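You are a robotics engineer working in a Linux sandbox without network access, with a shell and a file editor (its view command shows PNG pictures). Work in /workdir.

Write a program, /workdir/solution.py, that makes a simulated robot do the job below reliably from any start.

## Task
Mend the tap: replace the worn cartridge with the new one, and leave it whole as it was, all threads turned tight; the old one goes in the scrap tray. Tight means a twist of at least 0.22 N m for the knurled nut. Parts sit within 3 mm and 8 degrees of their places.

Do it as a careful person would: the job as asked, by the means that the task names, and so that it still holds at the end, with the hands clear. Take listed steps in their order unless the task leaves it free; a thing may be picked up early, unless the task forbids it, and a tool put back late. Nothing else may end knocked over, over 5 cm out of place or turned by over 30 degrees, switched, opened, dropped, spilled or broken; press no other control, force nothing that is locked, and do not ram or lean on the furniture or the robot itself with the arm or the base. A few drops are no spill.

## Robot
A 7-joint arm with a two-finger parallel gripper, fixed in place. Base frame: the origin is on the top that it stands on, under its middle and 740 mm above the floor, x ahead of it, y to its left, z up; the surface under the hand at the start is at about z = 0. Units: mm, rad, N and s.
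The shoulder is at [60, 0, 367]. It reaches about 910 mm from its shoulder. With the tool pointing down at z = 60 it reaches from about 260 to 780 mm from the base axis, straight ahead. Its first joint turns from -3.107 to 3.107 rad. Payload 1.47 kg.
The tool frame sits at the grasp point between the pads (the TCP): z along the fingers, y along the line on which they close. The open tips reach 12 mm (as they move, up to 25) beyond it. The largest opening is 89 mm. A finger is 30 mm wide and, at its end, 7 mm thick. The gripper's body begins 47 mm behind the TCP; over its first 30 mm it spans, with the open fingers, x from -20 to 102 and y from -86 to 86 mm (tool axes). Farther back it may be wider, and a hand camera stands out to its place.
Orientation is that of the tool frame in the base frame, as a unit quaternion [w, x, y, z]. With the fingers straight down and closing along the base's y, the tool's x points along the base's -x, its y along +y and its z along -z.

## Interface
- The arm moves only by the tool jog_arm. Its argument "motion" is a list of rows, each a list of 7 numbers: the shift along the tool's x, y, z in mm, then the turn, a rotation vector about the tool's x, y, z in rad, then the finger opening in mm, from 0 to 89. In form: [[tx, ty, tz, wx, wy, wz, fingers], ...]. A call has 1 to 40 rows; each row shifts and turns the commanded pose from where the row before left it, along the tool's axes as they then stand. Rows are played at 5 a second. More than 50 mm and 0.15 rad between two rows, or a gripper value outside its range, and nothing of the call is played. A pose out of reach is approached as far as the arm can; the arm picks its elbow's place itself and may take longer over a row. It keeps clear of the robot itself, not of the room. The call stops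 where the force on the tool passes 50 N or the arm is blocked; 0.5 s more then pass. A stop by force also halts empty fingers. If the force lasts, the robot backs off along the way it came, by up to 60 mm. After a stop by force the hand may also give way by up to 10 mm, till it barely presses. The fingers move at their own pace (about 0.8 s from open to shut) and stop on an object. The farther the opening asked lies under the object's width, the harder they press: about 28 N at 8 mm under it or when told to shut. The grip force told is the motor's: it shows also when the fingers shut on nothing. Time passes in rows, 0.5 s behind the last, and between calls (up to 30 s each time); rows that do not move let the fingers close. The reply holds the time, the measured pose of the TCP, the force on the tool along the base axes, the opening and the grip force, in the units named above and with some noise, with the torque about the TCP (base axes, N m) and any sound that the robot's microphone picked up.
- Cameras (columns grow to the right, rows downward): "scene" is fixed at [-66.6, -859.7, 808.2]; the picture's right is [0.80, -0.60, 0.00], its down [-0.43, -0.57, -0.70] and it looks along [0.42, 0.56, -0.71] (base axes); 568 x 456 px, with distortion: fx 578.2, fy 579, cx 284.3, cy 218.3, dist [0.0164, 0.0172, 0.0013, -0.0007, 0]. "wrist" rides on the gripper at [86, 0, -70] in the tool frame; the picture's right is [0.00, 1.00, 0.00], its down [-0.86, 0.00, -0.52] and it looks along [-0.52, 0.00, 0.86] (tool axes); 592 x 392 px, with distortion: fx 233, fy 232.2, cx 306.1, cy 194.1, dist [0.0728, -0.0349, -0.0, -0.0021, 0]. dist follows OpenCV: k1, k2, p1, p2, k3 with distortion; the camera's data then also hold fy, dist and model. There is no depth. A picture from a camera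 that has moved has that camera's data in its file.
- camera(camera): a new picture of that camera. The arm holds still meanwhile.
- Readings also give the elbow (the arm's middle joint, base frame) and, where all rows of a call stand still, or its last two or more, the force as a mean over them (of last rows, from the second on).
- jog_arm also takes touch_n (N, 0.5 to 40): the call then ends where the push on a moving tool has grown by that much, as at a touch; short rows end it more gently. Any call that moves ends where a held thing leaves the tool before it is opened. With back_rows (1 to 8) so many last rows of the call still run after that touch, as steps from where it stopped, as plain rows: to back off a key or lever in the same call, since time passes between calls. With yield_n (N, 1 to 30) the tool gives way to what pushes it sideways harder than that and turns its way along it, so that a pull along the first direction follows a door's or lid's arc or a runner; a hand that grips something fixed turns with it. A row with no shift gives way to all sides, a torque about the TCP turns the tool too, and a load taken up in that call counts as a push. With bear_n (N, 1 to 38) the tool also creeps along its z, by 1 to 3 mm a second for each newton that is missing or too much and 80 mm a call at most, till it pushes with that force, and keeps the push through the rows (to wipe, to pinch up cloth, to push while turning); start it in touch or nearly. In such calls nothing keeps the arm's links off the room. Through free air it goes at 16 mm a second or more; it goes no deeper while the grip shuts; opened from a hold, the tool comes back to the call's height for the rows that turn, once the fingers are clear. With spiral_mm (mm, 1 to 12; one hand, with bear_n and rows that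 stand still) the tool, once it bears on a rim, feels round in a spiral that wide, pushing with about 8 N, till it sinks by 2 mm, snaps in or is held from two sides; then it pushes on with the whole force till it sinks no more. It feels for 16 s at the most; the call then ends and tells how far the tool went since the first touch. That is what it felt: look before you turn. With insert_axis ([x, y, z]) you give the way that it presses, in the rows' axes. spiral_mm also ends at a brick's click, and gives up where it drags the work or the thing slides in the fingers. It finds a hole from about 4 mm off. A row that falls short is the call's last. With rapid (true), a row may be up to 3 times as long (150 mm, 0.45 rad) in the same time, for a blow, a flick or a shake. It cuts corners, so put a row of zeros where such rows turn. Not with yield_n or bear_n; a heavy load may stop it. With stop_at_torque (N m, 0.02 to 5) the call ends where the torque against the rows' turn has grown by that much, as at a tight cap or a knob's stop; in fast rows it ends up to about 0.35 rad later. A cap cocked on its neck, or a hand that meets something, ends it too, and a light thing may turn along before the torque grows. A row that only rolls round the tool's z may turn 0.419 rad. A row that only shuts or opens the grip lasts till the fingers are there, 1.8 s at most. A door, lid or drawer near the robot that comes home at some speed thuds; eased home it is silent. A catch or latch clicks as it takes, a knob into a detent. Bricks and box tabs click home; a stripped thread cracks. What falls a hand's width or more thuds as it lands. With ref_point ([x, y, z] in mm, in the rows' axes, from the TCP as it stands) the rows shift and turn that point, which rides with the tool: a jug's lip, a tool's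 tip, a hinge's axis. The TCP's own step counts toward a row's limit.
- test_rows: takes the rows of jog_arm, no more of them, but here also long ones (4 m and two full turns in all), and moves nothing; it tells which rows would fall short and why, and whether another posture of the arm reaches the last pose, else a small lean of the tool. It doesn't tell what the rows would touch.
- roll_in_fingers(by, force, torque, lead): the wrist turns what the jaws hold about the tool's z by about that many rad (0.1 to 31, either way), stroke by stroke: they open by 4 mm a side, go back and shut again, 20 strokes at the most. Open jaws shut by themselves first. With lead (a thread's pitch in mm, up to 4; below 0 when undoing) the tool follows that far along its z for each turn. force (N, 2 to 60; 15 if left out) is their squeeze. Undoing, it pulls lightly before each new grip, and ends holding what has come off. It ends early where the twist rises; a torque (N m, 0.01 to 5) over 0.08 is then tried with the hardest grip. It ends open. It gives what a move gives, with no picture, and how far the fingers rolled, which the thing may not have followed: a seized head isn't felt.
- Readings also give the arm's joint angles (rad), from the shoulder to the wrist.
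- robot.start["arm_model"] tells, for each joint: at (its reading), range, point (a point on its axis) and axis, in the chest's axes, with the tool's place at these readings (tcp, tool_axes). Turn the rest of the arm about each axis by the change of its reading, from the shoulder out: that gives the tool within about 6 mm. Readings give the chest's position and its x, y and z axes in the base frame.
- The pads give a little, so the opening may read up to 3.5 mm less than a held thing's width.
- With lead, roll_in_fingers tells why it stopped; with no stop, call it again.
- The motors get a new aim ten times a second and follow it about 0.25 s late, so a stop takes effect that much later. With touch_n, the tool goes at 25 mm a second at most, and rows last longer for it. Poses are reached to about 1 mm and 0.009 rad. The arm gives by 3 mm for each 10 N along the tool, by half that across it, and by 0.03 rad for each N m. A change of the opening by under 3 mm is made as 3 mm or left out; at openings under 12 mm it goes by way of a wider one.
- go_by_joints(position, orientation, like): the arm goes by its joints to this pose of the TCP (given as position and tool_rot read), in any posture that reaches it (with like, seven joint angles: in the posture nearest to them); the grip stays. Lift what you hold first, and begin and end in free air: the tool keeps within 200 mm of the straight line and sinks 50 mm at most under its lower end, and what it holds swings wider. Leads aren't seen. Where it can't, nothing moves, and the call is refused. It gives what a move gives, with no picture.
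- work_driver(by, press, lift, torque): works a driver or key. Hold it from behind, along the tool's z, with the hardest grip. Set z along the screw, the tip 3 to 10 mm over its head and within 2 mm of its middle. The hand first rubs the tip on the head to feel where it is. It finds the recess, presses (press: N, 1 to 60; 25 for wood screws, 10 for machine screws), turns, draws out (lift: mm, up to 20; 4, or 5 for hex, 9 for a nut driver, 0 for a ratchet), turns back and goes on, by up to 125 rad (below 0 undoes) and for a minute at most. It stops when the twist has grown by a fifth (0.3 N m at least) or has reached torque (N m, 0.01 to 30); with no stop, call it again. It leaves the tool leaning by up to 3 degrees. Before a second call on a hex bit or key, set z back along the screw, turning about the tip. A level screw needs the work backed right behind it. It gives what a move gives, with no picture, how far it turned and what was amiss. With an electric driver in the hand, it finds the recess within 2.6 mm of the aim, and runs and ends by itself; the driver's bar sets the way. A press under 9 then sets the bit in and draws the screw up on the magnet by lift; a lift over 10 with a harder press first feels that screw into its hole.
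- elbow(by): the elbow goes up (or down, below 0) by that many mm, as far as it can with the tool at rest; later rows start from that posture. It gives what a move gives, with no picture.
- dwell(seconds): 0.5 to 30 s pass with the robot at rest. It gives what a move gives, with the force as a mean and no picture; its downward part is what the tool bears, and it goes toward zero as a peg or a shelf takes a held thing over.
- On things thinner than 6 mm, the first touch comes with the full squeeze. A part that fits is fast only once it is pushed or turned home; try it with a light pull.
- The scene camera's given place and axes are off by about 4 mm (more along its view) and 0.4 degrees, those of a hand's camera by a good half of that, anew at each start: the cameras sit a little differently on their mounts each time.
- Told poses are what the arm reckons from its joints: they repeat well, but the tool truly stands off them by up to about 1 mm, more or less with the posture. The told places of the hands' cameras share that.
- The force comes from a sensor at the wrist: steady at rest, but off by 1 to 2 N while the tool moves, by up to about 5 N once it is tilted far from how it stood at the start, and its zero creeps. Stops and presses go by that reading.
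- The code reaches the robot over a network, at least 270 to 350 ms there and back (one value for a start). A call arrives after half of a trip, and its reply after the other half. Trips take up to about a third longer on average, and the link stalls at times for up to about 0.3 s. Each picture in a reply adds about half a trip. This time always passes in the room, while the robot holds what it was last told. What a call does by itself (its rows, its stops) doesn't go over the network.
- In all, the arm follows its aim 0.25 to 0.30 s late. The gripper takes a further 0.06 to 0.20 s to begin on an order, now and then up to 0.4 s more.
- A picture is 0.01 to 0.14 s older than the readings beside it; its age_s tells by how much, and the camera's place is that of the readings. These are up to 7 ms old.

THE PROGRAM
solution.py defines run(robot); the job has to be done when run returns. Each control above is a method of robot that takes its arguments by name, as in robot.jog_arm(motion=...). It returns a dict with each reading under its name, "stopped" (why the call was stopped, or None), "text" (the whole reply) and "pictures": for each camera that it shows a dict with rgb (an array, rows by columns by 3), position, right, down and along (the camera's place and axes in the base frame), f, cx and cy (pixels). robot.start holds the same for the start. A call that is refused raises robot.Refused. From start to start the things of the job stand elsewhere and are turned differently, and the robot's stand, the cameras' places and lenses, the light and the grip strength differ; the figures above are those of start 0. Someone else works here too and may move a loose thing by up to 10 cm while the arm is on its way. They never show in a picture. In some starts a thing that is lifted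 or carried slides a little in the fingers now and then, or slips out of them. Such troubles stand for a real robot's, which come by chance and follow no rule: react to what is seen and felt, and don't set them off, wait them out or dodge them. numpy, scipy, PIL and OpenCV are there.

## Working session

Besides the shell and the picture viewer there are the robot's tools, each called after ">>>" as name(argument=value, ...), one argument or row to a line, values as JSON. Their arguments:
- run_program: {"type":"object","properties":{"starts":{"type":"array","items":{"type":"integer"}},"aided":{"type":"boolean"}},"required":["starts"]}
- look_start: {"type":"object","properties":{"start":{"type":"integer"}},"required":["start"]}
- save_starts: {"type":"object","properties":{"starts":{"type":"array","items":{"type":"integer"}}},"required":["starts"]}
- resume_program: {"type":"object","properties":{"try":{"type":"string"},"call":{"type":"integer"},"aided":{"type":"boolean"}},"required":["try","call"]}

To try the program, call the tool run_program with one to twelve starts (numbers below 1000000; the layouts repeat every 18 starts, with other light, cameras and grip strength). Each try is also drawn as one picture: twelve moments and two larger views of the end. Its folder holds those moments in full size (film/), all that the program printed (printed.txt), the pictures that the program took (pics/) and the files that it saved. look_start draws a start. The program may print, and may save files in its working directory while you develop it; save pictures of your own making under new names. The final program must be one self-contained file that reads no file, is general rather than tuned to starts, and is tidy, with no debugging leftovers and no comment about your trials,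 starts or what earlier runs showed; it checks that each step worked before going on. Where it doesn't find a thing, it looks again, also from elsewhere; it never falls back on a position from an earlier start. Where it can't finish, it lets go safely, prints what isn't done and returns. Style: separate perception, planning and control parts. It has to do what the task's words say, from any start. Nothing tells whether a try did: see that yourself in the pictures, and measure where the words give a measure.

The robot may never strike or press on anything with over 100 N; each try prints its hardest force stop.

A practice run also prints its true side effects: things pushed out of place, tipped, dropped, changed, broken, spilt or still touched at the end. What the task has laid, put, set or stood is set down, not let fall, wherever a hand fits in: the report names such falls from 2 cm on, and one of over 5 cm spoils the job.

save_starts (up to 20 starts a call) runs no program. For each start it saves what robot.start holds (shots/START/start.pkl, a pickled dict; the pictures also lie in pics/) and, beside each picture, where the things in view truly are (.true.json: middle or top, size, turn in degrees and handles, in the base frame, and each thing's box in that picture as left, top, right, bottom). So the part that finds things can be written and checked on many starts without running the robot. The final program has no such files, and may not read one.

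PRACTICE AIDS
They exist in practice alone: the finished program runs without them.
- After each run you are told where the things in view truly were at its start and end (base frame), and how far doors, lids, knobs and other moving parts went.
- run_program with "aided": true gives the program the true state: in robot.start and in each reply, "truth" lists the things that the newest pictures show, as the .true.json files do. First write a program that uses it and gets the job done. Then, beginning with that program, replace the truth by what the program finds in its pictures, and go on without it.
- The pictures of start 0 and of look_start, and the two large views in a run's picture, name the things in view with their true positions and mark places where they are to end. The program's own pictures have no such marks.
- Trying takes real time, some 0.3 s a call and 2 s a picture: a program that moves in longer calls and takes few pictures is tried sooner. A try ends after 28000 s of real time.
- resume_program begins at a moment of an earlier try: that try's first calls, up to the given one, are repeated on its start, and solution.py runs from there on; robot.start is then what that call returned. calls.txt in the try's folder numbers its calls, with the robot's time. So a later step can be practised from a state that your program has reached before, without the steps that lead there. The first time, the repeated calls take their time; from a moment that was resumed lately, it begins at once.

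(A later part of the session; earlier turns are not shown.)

View /tmp/m.png

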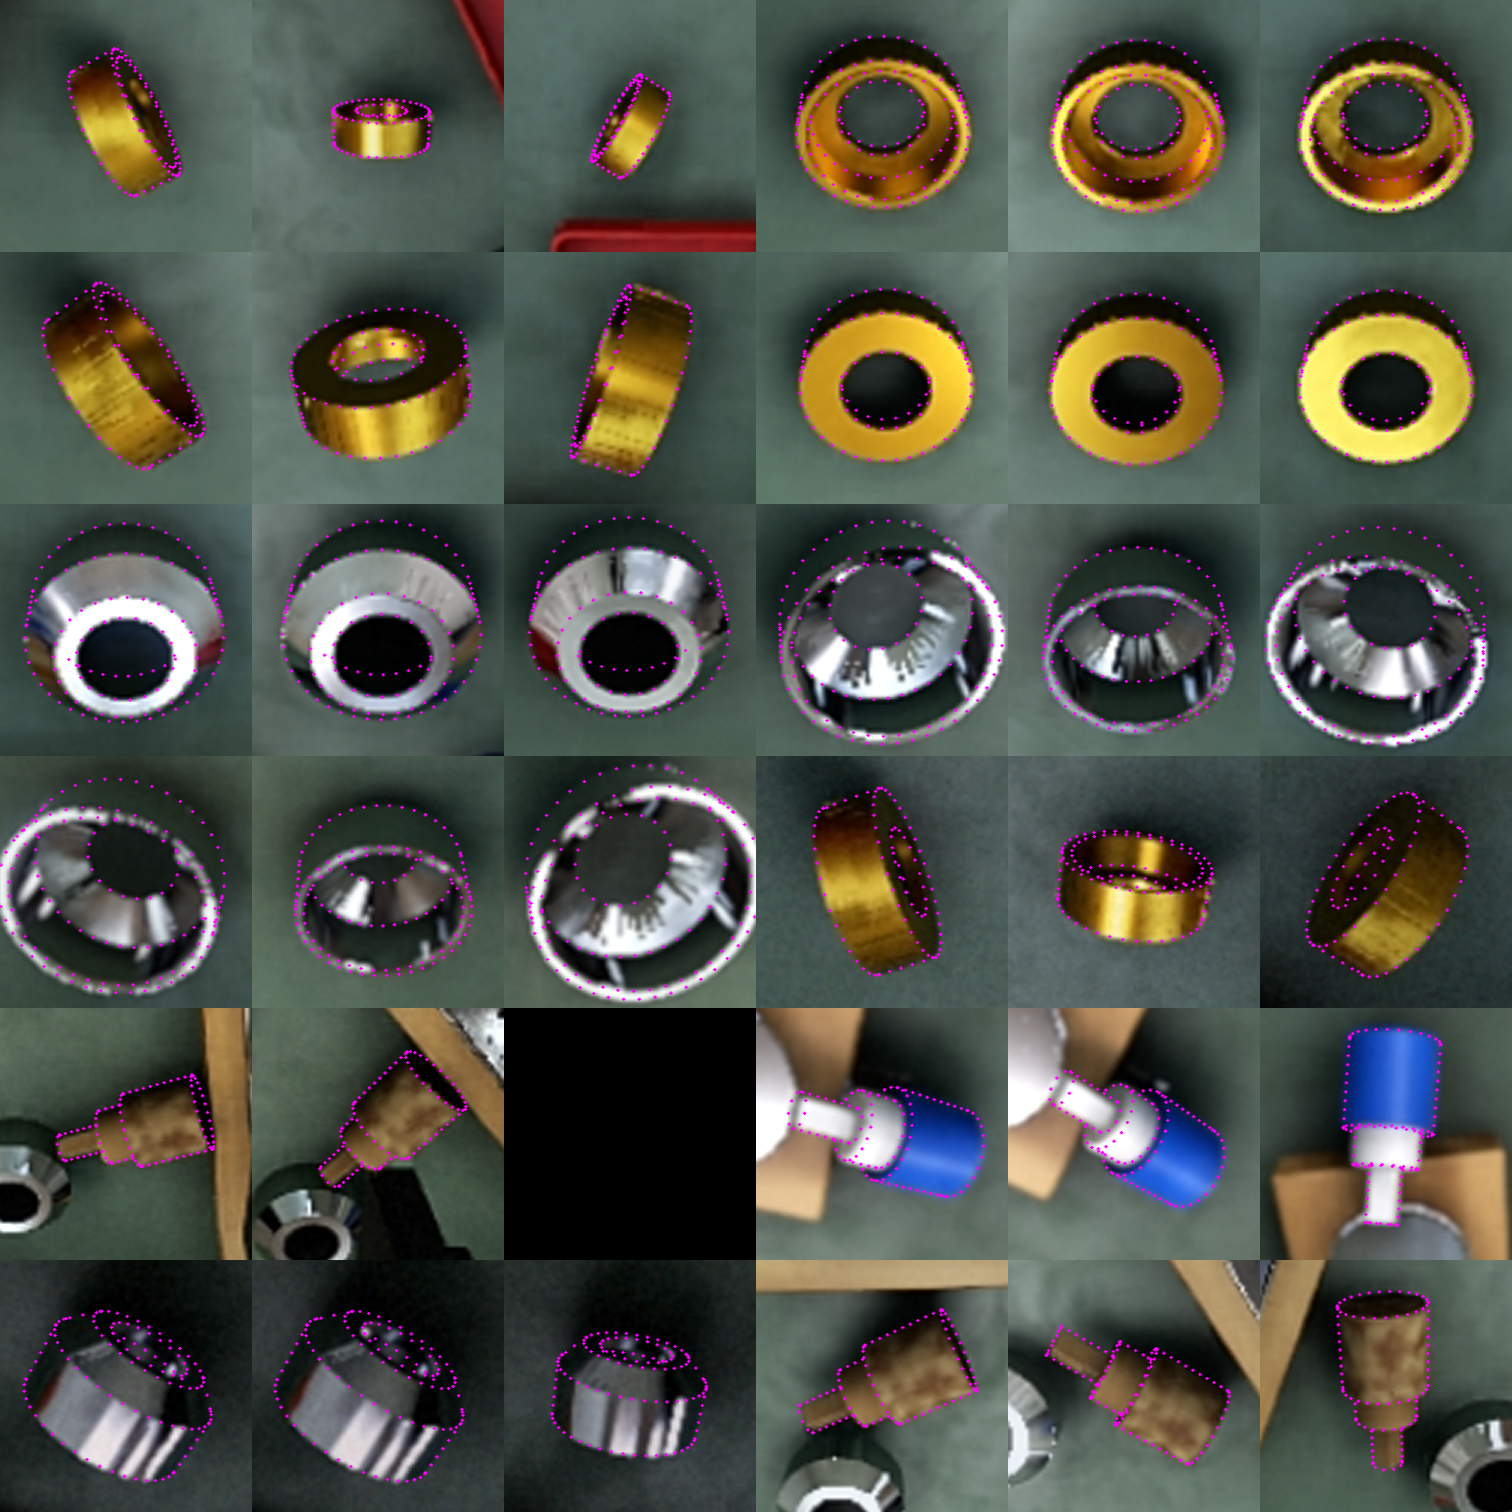

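```bash
cd /workdir; ls; ls src dev; cat mk.sh; wc -l src/*; cat src/a_head.py src/b_view.py
```

```text
dev
mk.sh
pics
runs
shots
solution.py
src
start0
dev:
base.py
e1.py
e10.py
e11.py
e12.py
e13.py
e14.py
e15.py
e16.py
e17.py
e18.py
e2.py
e3.py
e4.py
e5.py
e6.py
e7.py
e8.py
e9.py
ed.py
geo.py
hook.py
lib.py
mont.py
slides.py
t1.py
t10.py
t11.py
t12.py
t13.py
t14.py
t15.py
t16.py
t17.py
t2.py
t3.py
t4.py
t5.py
t6.py
t7.py
t8.py
t9.py
x1.py
x2.py

src:
a_head.py
b_view.py
c_fit.py
d_plan.py
e_arm.py
f_job.py
#!/bin/sh
cd /workdir; cat src/a_head.py src/b_view.py src/c_fit.py src/d_plan.py src/e_arm.py src/f_job.py "$@" > solution.py; python3 -c "import ast;ast.parse(open('solution.py').read())"; python3 -m pyflakes solution.py 2>/dev/null | head
  115 src/a_head.py
  156 src/b_view.py
  352 src/c_fit.py
  405 src/d_plan.py
  162 src/e_arm.py
  491 src/f_job.py
 1681 total
"""Mend a single-lever tap: swap the worn cartridge for the new one.

Perception finds the tap, the tray and the loose parts, planning chooses places and hand
poses, control moves the arm, and Job strings the steps together and checks each of them.
Lengths are in mm, angles in rad, forces in N, all in the base frame unless said otherwise.
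"""
from dataclasses import dataclass, replace
from functools import cache, cached_property

import cv2
import numpy as np
from scipy import ndimage
from scipy.optimize import least_squares
from scipy.signal import fftconvolve
from scipy.spatial.transform import Rotation

# ======================================================================================
# The things of the job
# ======================================================================================

UP = np.array([0.0, 0.0, 1.0])
BOARD_HALF = np.array([44.6, 139.6])    # along and across the lever
BOARD_TOP = 21.4
SPOUT_YAW = np.radians(120)             # from the lever
SPOUT_LINE = [[0, 0, 52], [170, 0, 122], [190, 0, 112], [197, 0, 92]]
TRAY_HALF = np.array([65.0, 50.0])
TRAY_FLOOR, TRAY_RIM = 4.0, 25.0
THREAD_PITCH = 1.5
NUT_TORQUE = 0.33                       # N m; tight is 0.22 or more
DOT_OFFSET, DOT_HEIGHT = 6.0, 28.2      # the blue and the red dot on the handle
WAIST = 17.0                            # how far from its foot a fallen part is taken


@dataclass(frozen=True)
class Part:
    name: str
    radius: float       # of its foot
    height: float
    width: float        # where the fingers take it
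    opening: float      # of the fingers before they take it
    hold: float         # height of the TCP over its foot when it is held
    home: float         # height of its foot on the whole tap
    entry: float        # height of its foot where it first meets the tap
    rest: float         # height of its foot when it is put on, but not yet pressed or screwed home
    profile: tuple      # radii and heights of the corners of its round body, anticlockwise


HANDLE = Part("handle", 20.0, 32.0, 40.0, 70.0, 29.5, 122.0, 138.0, 123.5,
              ((0, 0), (20, 0), (20, 24), (17, 28), (0, 28)))
DOME = Part("dome cover", 26.5, 28.0, 53.0, 80.0, 27.0, 90.0, 110.0, 91.5,
            ((24.3, 0), (26.8, 0), (26.8, 19.8), (18.7, 28), (12.85, 28), (24.3, 19)))
NUT = Part("knurled nut", 23.0, 16.0, 46.0, 72.0, 26.5, 92.0, 108.0, 96.7,
           ((20.5, 0), (23.5, 0), (23.5, 16), (12.3, 16), (12.3, 11), (20.5, 11)))
WORN = Part("worn cartridge", 16.5, 66.0, 24.0, 50.0, 62.0, 72.0, 102.0, 72.0,
            ((0, 0), (16.5, 0), (16.5, 32), (12, 32), (12, 45), (6, 45), (6, 66), (0, 66)))
NEW = replace(WORN, name="new cartridge")
CARTRIDGES = (WORN, NEW)


def wrap(angle):
    return (angle + np.pi) % (2 * np.pi) - np.pi


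def turn_z(angle):
    return Rotation.from_rotvec([0, 0, angle]).as_matrix()


def turn_y(angle):
    return Rotation.from_rotvec([0, angle, 0]).as_matrix()


@dataclass(frozen=True, eq=False)
class Pose:
    """A frame.

    A part's origin is the middle of its foot, z its axis, and x runs along its lever or lug.
    The hand's origin is the TCP, x points to its camera and z from the fingers to the wrist.
    """
    p: np.ndarray
    R: np.ndarray

    @staticmethod
    def of(x, y, z, yaw=0.0, pitch=0.0):
        return Pose(np.array([x, y, z], float), turn_z(yaw) @ turn_y(pitch))

    @property
    def yaw(self):
        return np.arctan2(-self.R[0, 1], self.R[1, 1])

    @property
    def pitch(self):
        return np.arctan2(-self.R[2, 0], self.R[2, 2])

    @property
    def tilt(self):
        return np.arccos(np.clip(self.R[2, 2], -1, 1))

    def at(self, points):
        return np.asarray(points, float) @ self.R.T + self.p

    def local(self, points):
        return (np.asarray(points, float) - self.p) @ self.R

    def __matmul__(self, other):
        return Pose(self.at(other.p), self.R @ other.R)

    def inverse(self):
        return Pose(-self.p @ self.R, self.R.T)

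    def shifted(self, shift):
        return Pose(self.p + shift, self.R)

    def nudged(self, change):
        """Shifted by change[:3] and turned by change[3:], both in its own axes."""
        return self @ Pose(np.asarray(change[:3], float), Rotation.from_rotvec(change[3:]).as_matrix())


# ======================================================================================
# Perception
# ======================================================================================

def told_camera(picture):
    axes = np.column_stack([picture["right"], picture["down"], picture["along"]])
    return Pose(np.array(picture["position"], float), Rotation.from_matrix(axes).as_matrix())


class View:
    """One picture with its camera, and the hand that carried it, if any."""

    def __init__(self, picture, camera, hand=None):
        self.rgb = np.asarray(picture["rgb"], np.float32)
        self.camera, self.hand = camera, hand
        self.focal = np.array([picture["f"], picture.get("fy", picture["f"])], float)
        self.centre = np.array([picture["cx"], picture["cy"]], float)
        self.dist = np.array(picture.get("dist", [0] * 5), float)

    def project(self, points, camera=None):
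        """Pixels of points; those outside the lens's cone land far outside the picture."""
        q = (camera or self.camera).local(points)
        depth = np.maximum(q[..., 2], 1e-3)
        x, y = q[..., 0] / depth, q[..., 1] / depth
        r = np.minimum(x * x + y * y, 2.6)
        k1, k2, p1, p2, k3 = self.dist
        gain = 1 + r * (k1 + r * (k2 + r * k3))
        inside = r < 2.6
        u = x * gain + inside * (2 * p1 * x * y + p2 * (r + 2 * x * x))
        v = y * gain + inside * (p1 * (r + 2 * y * y) + 2 * p2 * x * y)
        return np.clip(np.stack([u, v], -1) * self.focal + self.centre, -9999, 9999)

    def rays(self, pixels):
        matrix = np.array([[self.focal[0], 0, self.centre[0]], [0, self.focal[1], self.centre[1]], [0, 0, 1]])
        flat = cv2.undistortPoints(np.asarray(pixels, float).reshape(-1, 1, 2), matrix, self.dist).reshape(-1, 2)
        rays = np.column_stack([flat, np.ones(len(flat))]) @ self.camera.R.T
        return rays / np.linalg.norm(rays, axis=1, keepdims=True)

    def hit(self, pixels, height):
        rays = self.rays(pixels)
        return self.camera.p + rays * (height - self.camera.p[2]) / np.minimum(rays[:, 2:], -1e-3)

    def shows(self, points, border=2):
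        pixels = self.project(points)
        return np.all((pixels > border) & (pixels < np.array(self.rgb.shape[1::-1]) - 1 - border), -1)

    @staticmethod
    def sample(image, pixels, outside=0.0):
        """Interpolated values of an image at a two-dimensional array of pixels."""
        pixels = pixels.astype(np.float32)
        return cv2.remap(np.asarray(image, np.float32), pixels[..., 0], pixels[..., 1], cv2.INTER_LINEAR,
                         borderValue=(outside,) * 3)

    @cached_property
    def log(self):
        return np.log(cv2.GaussianBlur(self.rgb, (0, 0), 0.7) + 6)

    @cached_property
    def grey(self):
        return np.sqrt(self.rgb.mean(-1) + 4)

    @cached_property
    def warm(self):
        """Log ratios red over green and green over blue."""
        return self.log[..., 0] - self.log[..., 1], self.log[..., 1] - self.log[..., 2]

    @cached_property
    def wood(self):
        rg, gb = self.warm
        return (rg > 0.08) & (rg < 0.62) & (gb > 0.22)

    @cached_property
    def red(self):
        rg, gb = self.warm
        return (rg > 0.7) & (gb < 0.45 * rg)

    @cached_property
    def yellow(self):
        rg, gb = self.warm
        return gb - 2 * np.abs(rg) > 0.3

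    @cached_property
    def blue(self):
        return self.log[..., 2] - self.log[..., :2].max(-1) > 0.35

    @cached_property
    def table(self):
        """Pixels that show the green table top."""
        rg, gb = (cv2.GaussianBlur(ratio, (0, 0), 1.0) for ratio in self.warm)
        green = (gb - rg) / 2
        fits = (rg < 0) & (gb > -0.1) & (self.rgb[..., 1] > 18)
        sure = green[fits & (green > 0.11)]
        if sure.size < 500:
            return np.zeros(green.shape, bool)
        mask = (fits & (green > 0.64 * np.median(sure))).astype(np.uint8)
        return cv2.morphologyEx(mask, cv2.MORPH_OPEN, np.ones((4, 4), np.uint8)) > 0

    @cached_property
    def ridges(self):
        """For eight directions of the normal, how clear an edge each pixel shows, from 0 to 1."""
        light = cv2.GaussianBlur(np.sqrt(self.rgb + 4), (0, 0), 0.8)
        dx, dy = cv2.Sobel(light, -1, 1, 0), cv2.Sobel(light, -1, 0, 1)
        slopes = np.array([np.linalg.norm(np.cos(angle) * dx + np.sin(angle) * dy, axis=-1)
                           for angle in np.arange(8) * np.pi / 8], np.float32)
        clear = np.maximum(slopes - 1.5 * np.roll(slopes, 4, 0), 0)
        return clear / (clear + 3 * np.median(slopes) + 1.5)

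    @cached_property
    def wide_ridges(self):
        return ndimage.gaussian_filter(ndimage.maximum_filter(self.ridges, (1, 3, 3)), (0, 1, 1))


def level_grid(centre, reach, step, height):
    offsets = np.arange(-round(reach / step), round(reach / step) + 1) * step
    x, y = np.meshgrid(centre[0] + offsets, centre[1] + offsets, indexing="ij")
    return np.stack([x, y, np.full_like(x, height)], -1)


def find_rectangle(view, mask, height, half, hollow, centre, reach, step):
    """Best place on the table for a level rectangle (with a hollow) that mask shows, and its score."""
    grid = level_grid(centre, reach, step, height)
    pixels = view.project(grid)
    seen, table = view.sample(mask, pixels), view.sample(view.table, pixels)
    offsets = level_grid((0, 0), np.hypot(*half) + 30, step, 0)
    best = (None, -np.inf)
    yaws = np.radians(np.arange(0, 180, 6))
    for _ in range(2):
        for yaw in yaws:
            local = np.abs(offsets @ turn_z(yaw))[..., :2]
            whole = np.all(local < half, -1)
            within = whole & ~np.all(local < hollow, -1)
            around = np.all(local < half + 28, -1) & ~np.all(local < half + 6, -1)
            core = np.all(local < hollow - 6, -1)
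            around = around / around.sum()
            score = (fftconvolve(seen, within / within.sum() - around - 0.7 * core / max(core.sum(), 1), "same")
                     + 0.6 * fftconvolve(table, around - whole / whole.sum(), "same"))
            index = np.unravel_index(score.argmax(), score.shape)
            if score[index] > best[1]:
                best = (Pose.of(*grid[index][:2], 0, yaw), score[index])
        yaws = best[0].yaw + np.radians([-4, -2, 2, 4])
    return best


def find_board(view, centre=(250, 0), reach=850):
    """The tap's board, roughly; the lever's side is taken to be the one toward the robot."""
    board, score = find_rectangle(view, view.wood, BOARD_TOP - 4, BOARD_HALF, BOARD_HALF - 15, centre, reach, 4.0)
    if score < 0.6:
        return None
    return board if board.R[:, 0] @ board.p < 0 else board @ Pose.of(0, 0, 0, np.pi)


def find_tray(view, centre=(250, 0), reach=850, step=5.0):
    tray, score = find_rectangle(view, view.red, 18, TRAY_HALF, np.zeros(2), centre, reach, step)
    return tray if score > 0.85 else None
```

```bash
cd /workdir; cat src/c_fit.py
```

```text
# An outline is a line on a thing across which one colour channel falls off, going outward.
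CHANNELS = {"grey": (1 / 3, 1 / 3, 1 / 3), "wood": (1.0, 0.0, 0.0), "steel": (0.0, 0.0, 1.0), "red": (1.0, -0.5, -0.5),
            "blue": (-0.5, -0.5, 1.0), "yellow": (0.5, 0.5, -1.0), "brown": (1.0, -1.0, 0.0)}
ANY = "any"     # in place of a channel: the colour changes in some way


@dataclass
class Outline:
    points: np.ndarray
    along: np.ndarray
    outward: np.ndarray
    channel: str
    either_way: bool = False    # the channel may also rise
    weight: float = 1.0

    def only(self, keep):
        return replace(self, points=self.points[keep], along=self.along[keep], outward=self.outward[keep])

    def seen(self, view, pose):
        """Its pixels in a view, and their outward normals."""
        pixels, along, outward = (view.project(pose.at(self.points + shift))
                                  for shift in (0, 0.5 * self.along, 0.5 * self.outward))
        normals = (along - pixels)[:, ::-1] * [1, -1]
        normals /= np.linalg.norm(normals, axis=1, keepdims=True) + 1e-9
        return pixels, normals * np.sign(np.sum(normals * (outward - pixels), 1))[:, None]


def circle(centre, radius, channel, count=48, inward=False, **more):
    angles = np.linspace(0, 2 * np.pi, count, endpoint=False)
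    radial = np.column_stack([np.cos(angles), np.sin(angles), np.zeros(count)])
    return Outline(centre + radius * radial, np.cross(UP, radial), -radial if inward else radial, channel, **more)


def segment(start, end, outward, channel, count, **more):
    start, end = np.array(start, float), np.array(end, float)
    along = (end - start) / np.linalg.norm(end - start)
    return Outline(np.linspace(start, end, count), np.tile(along, (count, 1)), np.tile(outward, (count, 1)),
                   channel, **more)


def dot_outlines(height):
    return [circle([0, -DOT_OFFSET, height], 3.0, "red", 16, weight=1.5),
            circle([0, DOT_OFFSET, height], 3.0, "blue", 16, weight=1.5)]


def tap_outlines(eye):
    """The handle's dots, and those top edges of the board that stand out clearly from eye."""
    outlines = dot_outlines(HANDLE.home + DOT_HEIGHT)
    for axis in (0, 1):
        for sign in (-1, 1):
            outward, along = sign * np.eye(3)[axis], np.eye(3)[1 - axis]
            middle = outward * BOARD_HALF[axis] + UP * BOARD_TOP
            span = along * (BOARD_HALF[1 - axis] - 8)
            slant = (eye - middle) @ outward / (eye[2] - BOARD_TOP)
            if not -0.01 < slant < 0.3:
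                edge = segment(middle - span, middle + span, outward, "wood", 20 if axis else 40)
                outlines.append(edge.only(np.abs(edge.points[:, 1]) > 45))
    return outlines


def facing(ring, eye, low, high):
    """The arc of a circle that faces eye by between low and high, as a cosine."""
    share = ring.points[:, :2] @ eye[:2] / np.hypot(*ring.points[0, :2]) / np.hypot(*eye[:2])
    return ring.only((low <= share) & (share <= high))


def cartridge_outlines(part, eye):
    """The visible edges of the body and the collar."""
    colour = "blue" if part is NEW else "brown"
    across = np.cross(UP, eye) / np.hypot(*eye[:2])
    if np.hypot(*eye[:2]) < 0.2 * eye[2]:
        outlines = [circle([0, 0, 32], 16.5, colour)]
    else:
        outlines = [segment(side * 16.5 + 4 * UP, side * 16.5 + 28 * UP, side, colour, 8) for side in (across, -across)]
        outlines += [facing(circle([0, 0, 0.2], 16.5, colour), eye, 0.3, 1),
                     facing(circle([0, 0, 44.9], 11.7, "grey", either_way=True), eye, -0.85, -0.1)]
    if part is NEW:
        outlines.append(facing(circle([0, 0, 31.8], 12.3, colour, inward=True), eye, 0.3, 1))
    return outlines


def part_outlines(part, eye):
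    """What can be seen of a part from eye, which is given in the part's own frame."""
    if part is HANDLE:
        lever = [segment([45, y, 24], [70, y, 26], [0, np.sign(y), 0], "grey", 8, either_way=True, weight=0.5)
                 for y in (-8.5, 8.5)]
        return dot_outlines(DOT_HEIGHT) + [circle([0, 0, 28], 17.0, "grey", 32, either_way=True, weight=0.5)] + lever
    if part is DOME:
        return [circle([0, 0, 28], 12.85, "steel", inward=True), circle([0, 0, 28], 18.7, "grey", either_way=True),
                facing(circle([0, 0, 19.8], 26.8, "grey", either_way=True), eye, 0.4, 1)]
    if part is NUT:
        return [circle([0, 0, 16], 12.3, "yellow", inward=True), circle([0, 0, 15.6], 23.8, "yellow")]
    return cartridge_outlines(part, eye)


@cache
def section(part):
    """The solid of a part's round body, as a raster over radius and height in half millimetres."""
    raster = np.zeros((64, 144), np.uint8)
    cv2.fillPoly(raster, [np.round(2 * np.array(part.profile)[:, ::-1] + [2, 0]).astype(np.int32)], 1)
    return cv2.erode(raster, np.ones((3, 3), np.uint8)) > 0


def body_outline(part, eye):
    """The creases and the silhouette of a part that can be seen from eye, however it lies."""
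    pieces = []
    for (r0, z0), (r1, z1) in zip(part.profile, part.profile[1:] + part.profile[:1]):
        if r0:
            pieces.append(circle([0, 0, z0], r0, ANY, int(1.6 * r0)))
        if z1 > z0 and r0:
            cosine = (r0 + (z0 - eye[2]) * (r0 - r1) / (z1 - z0)) / (np.hypot(*eye[:2]) + 1e-6)
            for side in (-1, 1) * bool(abs(cosine) < 1):
                radial = turn_z(np.arctan2(eye[1], eye[0]) + side * np.arccos(cosine))[:, 0]
                pieces.append(segment(r0 * radial + z0 * UP, r1 * radial + z1 * UP, radial, ANY, int((z1 - z0) / 3) + 1))
    outline = Outline(*(np.concatenate([getattr(piece, field) for piece in pieces])
                        for field in ("points", "along", "outward")), ANY)
    sight = (eye - outline.points) / np.linalg.norm(eye - outline.points, axis=1, keepdims=True)
    rays = outline.points[:, None] + np.arange(1, 56, 1.3)[:, None] * sight[:, None]
    radius, height = np.hypot(rays[..., 0], rays[..., 1]), rays[..., 2]
    hidden = section(part)[np.clip(2 * radius + 0.5, 0, 63).astype(int), np.clip(2 * height + 2.5, 0, 143).astype(int)]
    return outline.only(~hidden.any(1))


class Edges:
    """Where the picture has the edges that belong to the outlines of a thing near a pose."""

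    def __init__(self, view, pose, outlines, reach):
        steps = np.arange(-reach - 1.5, reach + 1.6, 0.5)
        found = []
        for outline in outlines:
            pixels, normals = outline.seen(view, pose)
            profile = view.sample(view.rgb, pixels[:, None] + steps[:, None] * normals[:, None])
            fall = (profile[:, :-4] + profile[:, 1:-3] - profile[:, 3:-1] - profile[:, 4:]) / 2
            fall = np.abs(fall).mean(-1) if outline.channel is ANY else fall @ CHANNELS[outline.channel]
            fall = np.abs(fall) if outline.either_way else fall
            offsets = steps[2:-2]
            peak = 1 + np.argmax((fall * (1 - 0.4 * (offsets / (reach + 0.5)) ** 2))[:, 1:-1], 1)
            before, top, after = (fall[np.arange(len(peak)), peak + k] for k in (-1, 0, 1))
            offset = offsets[peak] + 0.25 * np.clip((after - before) / (2 * top - before - after + 1e-6), -1, 1)
            clear = (top > 3.5) & (top >= before) & (top >= after) & view.shows(pose.at(outline.points), reach + 3)
            found.append((outline.points, pixels + offset[:, None] * normals, normals,
                          clear * np.clip(top / 15, 0, 1) * outline.weight))
        self.view = view
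        self.points, self.pixels, self.normals, self.weights = map(np.concatenate, zip(*found))

    def misses(self, pose, camera=None):
        return np.sum((self.view.project(pose.at(self.points), camera) - self.pixels) * self.normals, 1)

    def support(self, pose):
        """The share of the outlines that the picture bears out."""
        return np.mean((self.weights > 0) & (np.abs(self.misses(pose)) < 1.0))


def solve(misses, spread):
    """The change that makes the misses (in pixels) least; spread tells what change to expect."""
    spread = np.asarray(spread, float)

    def terms(scaled):
        miss = misses(scaled * spread) / 0.4
        return np.append(np.sign(miss) * np.sqrt(np.log1p(miss ** 2)), scaled)
    return least_squares(terms, np.zeros(len(spread)), method="lm", max_nfev=30 * len(spread)).x * spread


def calibrate(views, tap, mount):
    """Fits the tap's place and the camera's place on the hand to views of the whole tap."""
    for reach in (6, 4, 2, 2):
        edges = [Edges(view, tap, tap_outlines(tap.local(view.camera.p)), reach) for view in views]

        def changed(change):
            return tap @ Pose.of(*change[:2], 0, change[2]), mount.nudged(change[3:])

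        def misses(change):
            pose, trial = changed(change)
            return np.concatenate([e.weights * e.misses(pose, e.view.hand @ trial) for e in edges]) / (reach / 2)
        tap, mount = changed(solve(misses, [10, 10, 0.05, 3, 3, 5, 0.006, 0.006, 0.006]))
        for view in views:
            view.camera = view.hand @ mount
    return tap, mount, np.median([e.support(tap) for e in edges])


def find_dots(views, centre, reach, height):
    """Best place for the handle's pair of dots at a height: their middle and yaw, and a score."""
    grid = level_grid(centre, reach, 1.0, height)
    marks = []
    for view in views:
        log = view.sample(view.log, view.project(grid))
        spots = cv2.GaussianBlur(log, (0, 0), 1.3) - cv2.GaussianBlur(log, (0, 0), 5.0)
        marks.append([spots[..., 0] - spots[..., 1:].max(-1), spots[..., 2] - spots[..., :2].max(-1)])
    red, blue = np.mean(marks, 0)
    best = (None, -np.inf)
    for yaw in np.radians(np.arange(0, 360, 10)):
        dx, dy, _ = turn_z(yaw) @ [0, DOT_OFFSET, 0]
        score = np.minimum(*(cv2.warpAffine(image, np.array([[1, 0, sign * dy], [0, 1, sign * dx]]), image.shape[::-1])
                             for image, sign in ((red, 1), (blue, -1))))
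        index = np.unravel_index(score.argmax(), score.shape)
        if score[index] > best[1]:
            best = (Pose.of(*grid[index], yaw), score[index])
    return best


# How far a part may be from where it is thought to be: shifts and turns in the hand's axes.
STANDING = (4, 4, 0, 0, 0, 0.1)
ON_AXIS = (0, 0, 4, 0, 0, 0.1)
ASKEW = (3, 3, 6, 0.1, 0.1, 0.2)
IN_FINGERS = (2, 1, 4, 0, 0.05, 0.03)
SLID = (3, 1, 4, 0, 0, 0.03)


def fit_part(view, part, pose, spread, reaches=(5, 2.5, 1.5)):
    """Draws a part's pose onto its edges in a view; returns the pose and how well it is borne out."""
    spread = np.array(spread, float) * [1, 1, 1, 1, 1, part is HANDLE]
    for reach in reaches:
        edges = Edges(view, pose, part_outlines(part, pose.local(view.camera.p)), reach)
        frame = Pose(pose.at(UP * part.height), view.hand.R)
        within = frame.inverse() @ pose
        change = solve(lambda c: edges.weights * edges.misses(frame.nudged(c) @ within) / max(reach / 2, 1), spread)
        pose = frame.nudged(change) @ within
    return pose, edges.support(pose)


def find_slide(view, part, pose):
    """The pose of a held part that may have slid or swung between the pads, and its support."""
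    best = fit_part(view, part, pose, SLID)
    guesses = [pose.shifted(view.hand.R @ [x, 0, z]) for x in np.arange(-18, 19, 3) for z in np.arange(-18, 22, 3)]
    outlines = part_outlines(part, pose.local(view.camera.p))
    guesses.sort(key=lambda guess: -Edges(view, guess, outlines, 3).weights.sum())
    for guess, spread in [(guess, SLID) for guess in guesses[:4]] + [(guess, IN_FINGERS) for guess in guesses[:4]]:
        fit = fit_part(view, part, guess, spread, reaches=(5, 2.5, 1.5, 1.5))
        if fit[1] > best[1] + 0.12:
            best = fit
    return best


def round_marks(view, part, centre, reach, ground):
    """A few places where the view shows the colours of a round part that stands on the ground."""
    if part is NUT:
        image, height, inside, outside = view.yellow, 16, (14, 21), (32, 40)
    elif part is DOME:
        image, height, inside, outside = view.log[..., 2], 28, (14, 17.5), (0, 10)
    else:
        image, height, inside, outside = view.blue if part is NEW else view.wood, 18, (0, 16), (38, 46)
    grid = level_grid(centre, reach + 40, 1.5, ground + height)
    radius = np.linalg.norm(level_grid((0, 0), 48, 1.5, 0), axis=-1)
    plus, minus = ((low <= radius) & (radius <= high) for low, high in (inside, outside))
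    score = fftconvolve(view.sample(image, view.project(grid)), plus / plus.sum() - minus / minus.sum(), "same")
    peaks = (score == ndimage.maximum_filter(score, 21)) & (score > 0.15) & view.shows(grid, 8)
    peaks &= np.linalg.norm(grid[..., :2] - centre[:2], axis=-1) < reach
    return [Pose.of(*point[:2], ground) for point in grid[peaks][np.argsort(-score[peaks])[:6]]]


def find_part(view, part, centre, reach, ground):
    """A part that stands on the ground within reach of centre: its pose and support, or None and 0."""
    if part is HANDLE:
        dots, score = find_dots([view], centre, reach, ground + DOT_HEIGHT)
        guesses = [dots.shifted(-UP * DOT_HEIGHT)] if score > 0.12 else []
    else:
        guesses = round_marks(view, part, centre, reach, ground)
    fits = [fit_part(view, part, guess, STANDING) for guess in guesses]
    return max(fits, key=lambda fit: fit[1], default=(None, 0.0))


def colour_of(view, part):
    """The pixels that may belong to a part."""
    return view.yellow if part is NUT else view.blue if part is NEW else view.wood if part is WORN else ~view.table


@cache
def skin_points(part):
    """Points on the part that have its colour."""
    corners = np.array(part.profile[:3] if part is NEW else part.profile, float)
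    return np.concatenate([circle([0, 0, height], 0.92 * radius, ANY, 10).points
                           for radius, height in (corners[1:] + corners[:-1]) / 2])


def likeness(views, part, pose, shifts, wide):
    """How well the views agree with a part at a pose, for each of some shifts of it."""
    total = 0.0
    for view in views:
        pixels, normals = body_outline(part, pose.local(view.camera.p)).seen(view, pose)
        layers = np.round(np.arctan2(normals[:, 1], normals[:, 0]) * 8 / np.pi).astype(int) % 8
        middle = pose.at(UP * WAIST)
        moves = view.project(middle + shifts) - view.project(middle)
        ridges = view.wide_ridges if wide else view.ridges
        total += mean_at([ridges[layer] for layer in layers], pixels, moves)
        skin = view.project(pose.at(skin_points(part)))
        total += 0.3 * mean_at([colour_of(view, part)] * len(skin), skin, moves)
    return total / len(views)


def mean_at(images, pixels, moves):
    """The mean over the pixels, each in its own image, for each of some moves of all of them."""
    moves = np.clip(moves.round(), -80, 80).astype(int)
    low, size = moves.min(0), np.ptp(moves, axis=0) + 1
    total = np.zeros(size[::-1], np.float32)
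    for image, (column, row) in zip(images, pixels.round().astype(int) + low):
        patch = image[max(row, 0):max(row + size[1], 0), max(column, 0):max(column + size[0], 0)]
        total[max(-row, 0):max(-row, 0) + patch.shape[0], max(-column, 0):max(-column, 0) + patch.shape[1]] += patch
    return total[moves[:, 1] - low[1], moves[:, 0] - low[0]] / len(pixels)


def fit_body(views, part, pose):
    """Draws a part's pose onto its edges in several views."""
    for reach in (5, 3, 2):
        edges = [Edges(view, pose, [body_outline(part, pose.local(view.camera.p))], reach) for view in views]
        frame = pose @ Pose.of(0, 0, WAIST)

        def changed(change):
            return frame.nudged([*change, 0]) @ Pose.of(0, 0, -WAIST)
        pose = changed(solve(lambda c: np.concatenate([e.weights * e.misses(changed(c)) for e in edges]) / reach,
                             (3, 3, 3, 0.1, 0.1)))
    return pose


def find_body(views, part, point, ground):
    """The pose of a part that stands, lies or leans near a point, and its likeness.

    ground tells the height of what lies under a point.
    """
    flat = level_grid((0, 0), 30, 2.0, 0).reshape(-1, 3)
    shifts = np.concatenate([flat + UP * lift for lift in (0, 4, 8, 13, 18, 23)])
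    guesses = []
    for tilt in np.radians([0, 25, 50, 72, 90, 108, 130, 155, 180]):
        for yaw in np.linspace(0, 2 * np.pi, round(32 * np.sin(tilt)) + 1)[:round(32 * np.sin(tilt)) or 1]:
            pose = resting(part, point, 0.0, yaw, tilt)
            scores = likeness(views, part, pose, shifts, wide=True)
            guesses.append((scores.max() - 0.03 * abs(np.sin(2 * tilt)), pose.shifted(shifts[scores.argmax()])))
    guesses.sort(key=lambda guess: -guess[0])
    fits = []
    for _, guess in guesses[:10]:
        pose = fit_body(views, part, guess)
        fits.append((likeness(views, part, pose, np.zeros((1, 3)), wide=False)[0], pose))
    return max(fits, key=lambda fit: fit[0])[::-1]


def find_lug(views, pose):
    """The new cartridge's pose with x along its lug, a white block on the blue body, and a score."""
    yaws = np.radians(np.arange(0, 360, 2))
    radial = np.column_stack([np.cos(yaws), np.sin(yaws), 0 * yaws])
    total, weights = 0.0, 0.3
    for view in views:
        points = pose.p + radial[:, None] * np.array([17.5, 18.5, 19.0, 19.0])[:, None] + np.outer([28, 28, 26, 23], UP)
        light = view.sample(view.rgb[..., 0], view.project(points)).mean(1)
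        middle, sides = ndimage.uniform_filter1d(light, 5, mode="wrap"), ndimage.uniform_filter1d(light, 3, mode="wrap")
        contrast = np.log((middle + 15) / (np.maximum(np.roll(sides, 9), np.roll(sides, -9)) + 15))
        sight = view.camera.p - points[:, 0]
        distance = np.linalg.norm(sight, axis=1)
        weight = (np.sum(sight * radial, 1) / distance > -0.15) * view.shows(points[:, 0]) * (200 / distance) ** 2
        total, weights = total + weight * contrast, weights + weight
    score = total / weights
    return Pose.of(*pose.p, yaws[score.argmax()]), score.max()
```

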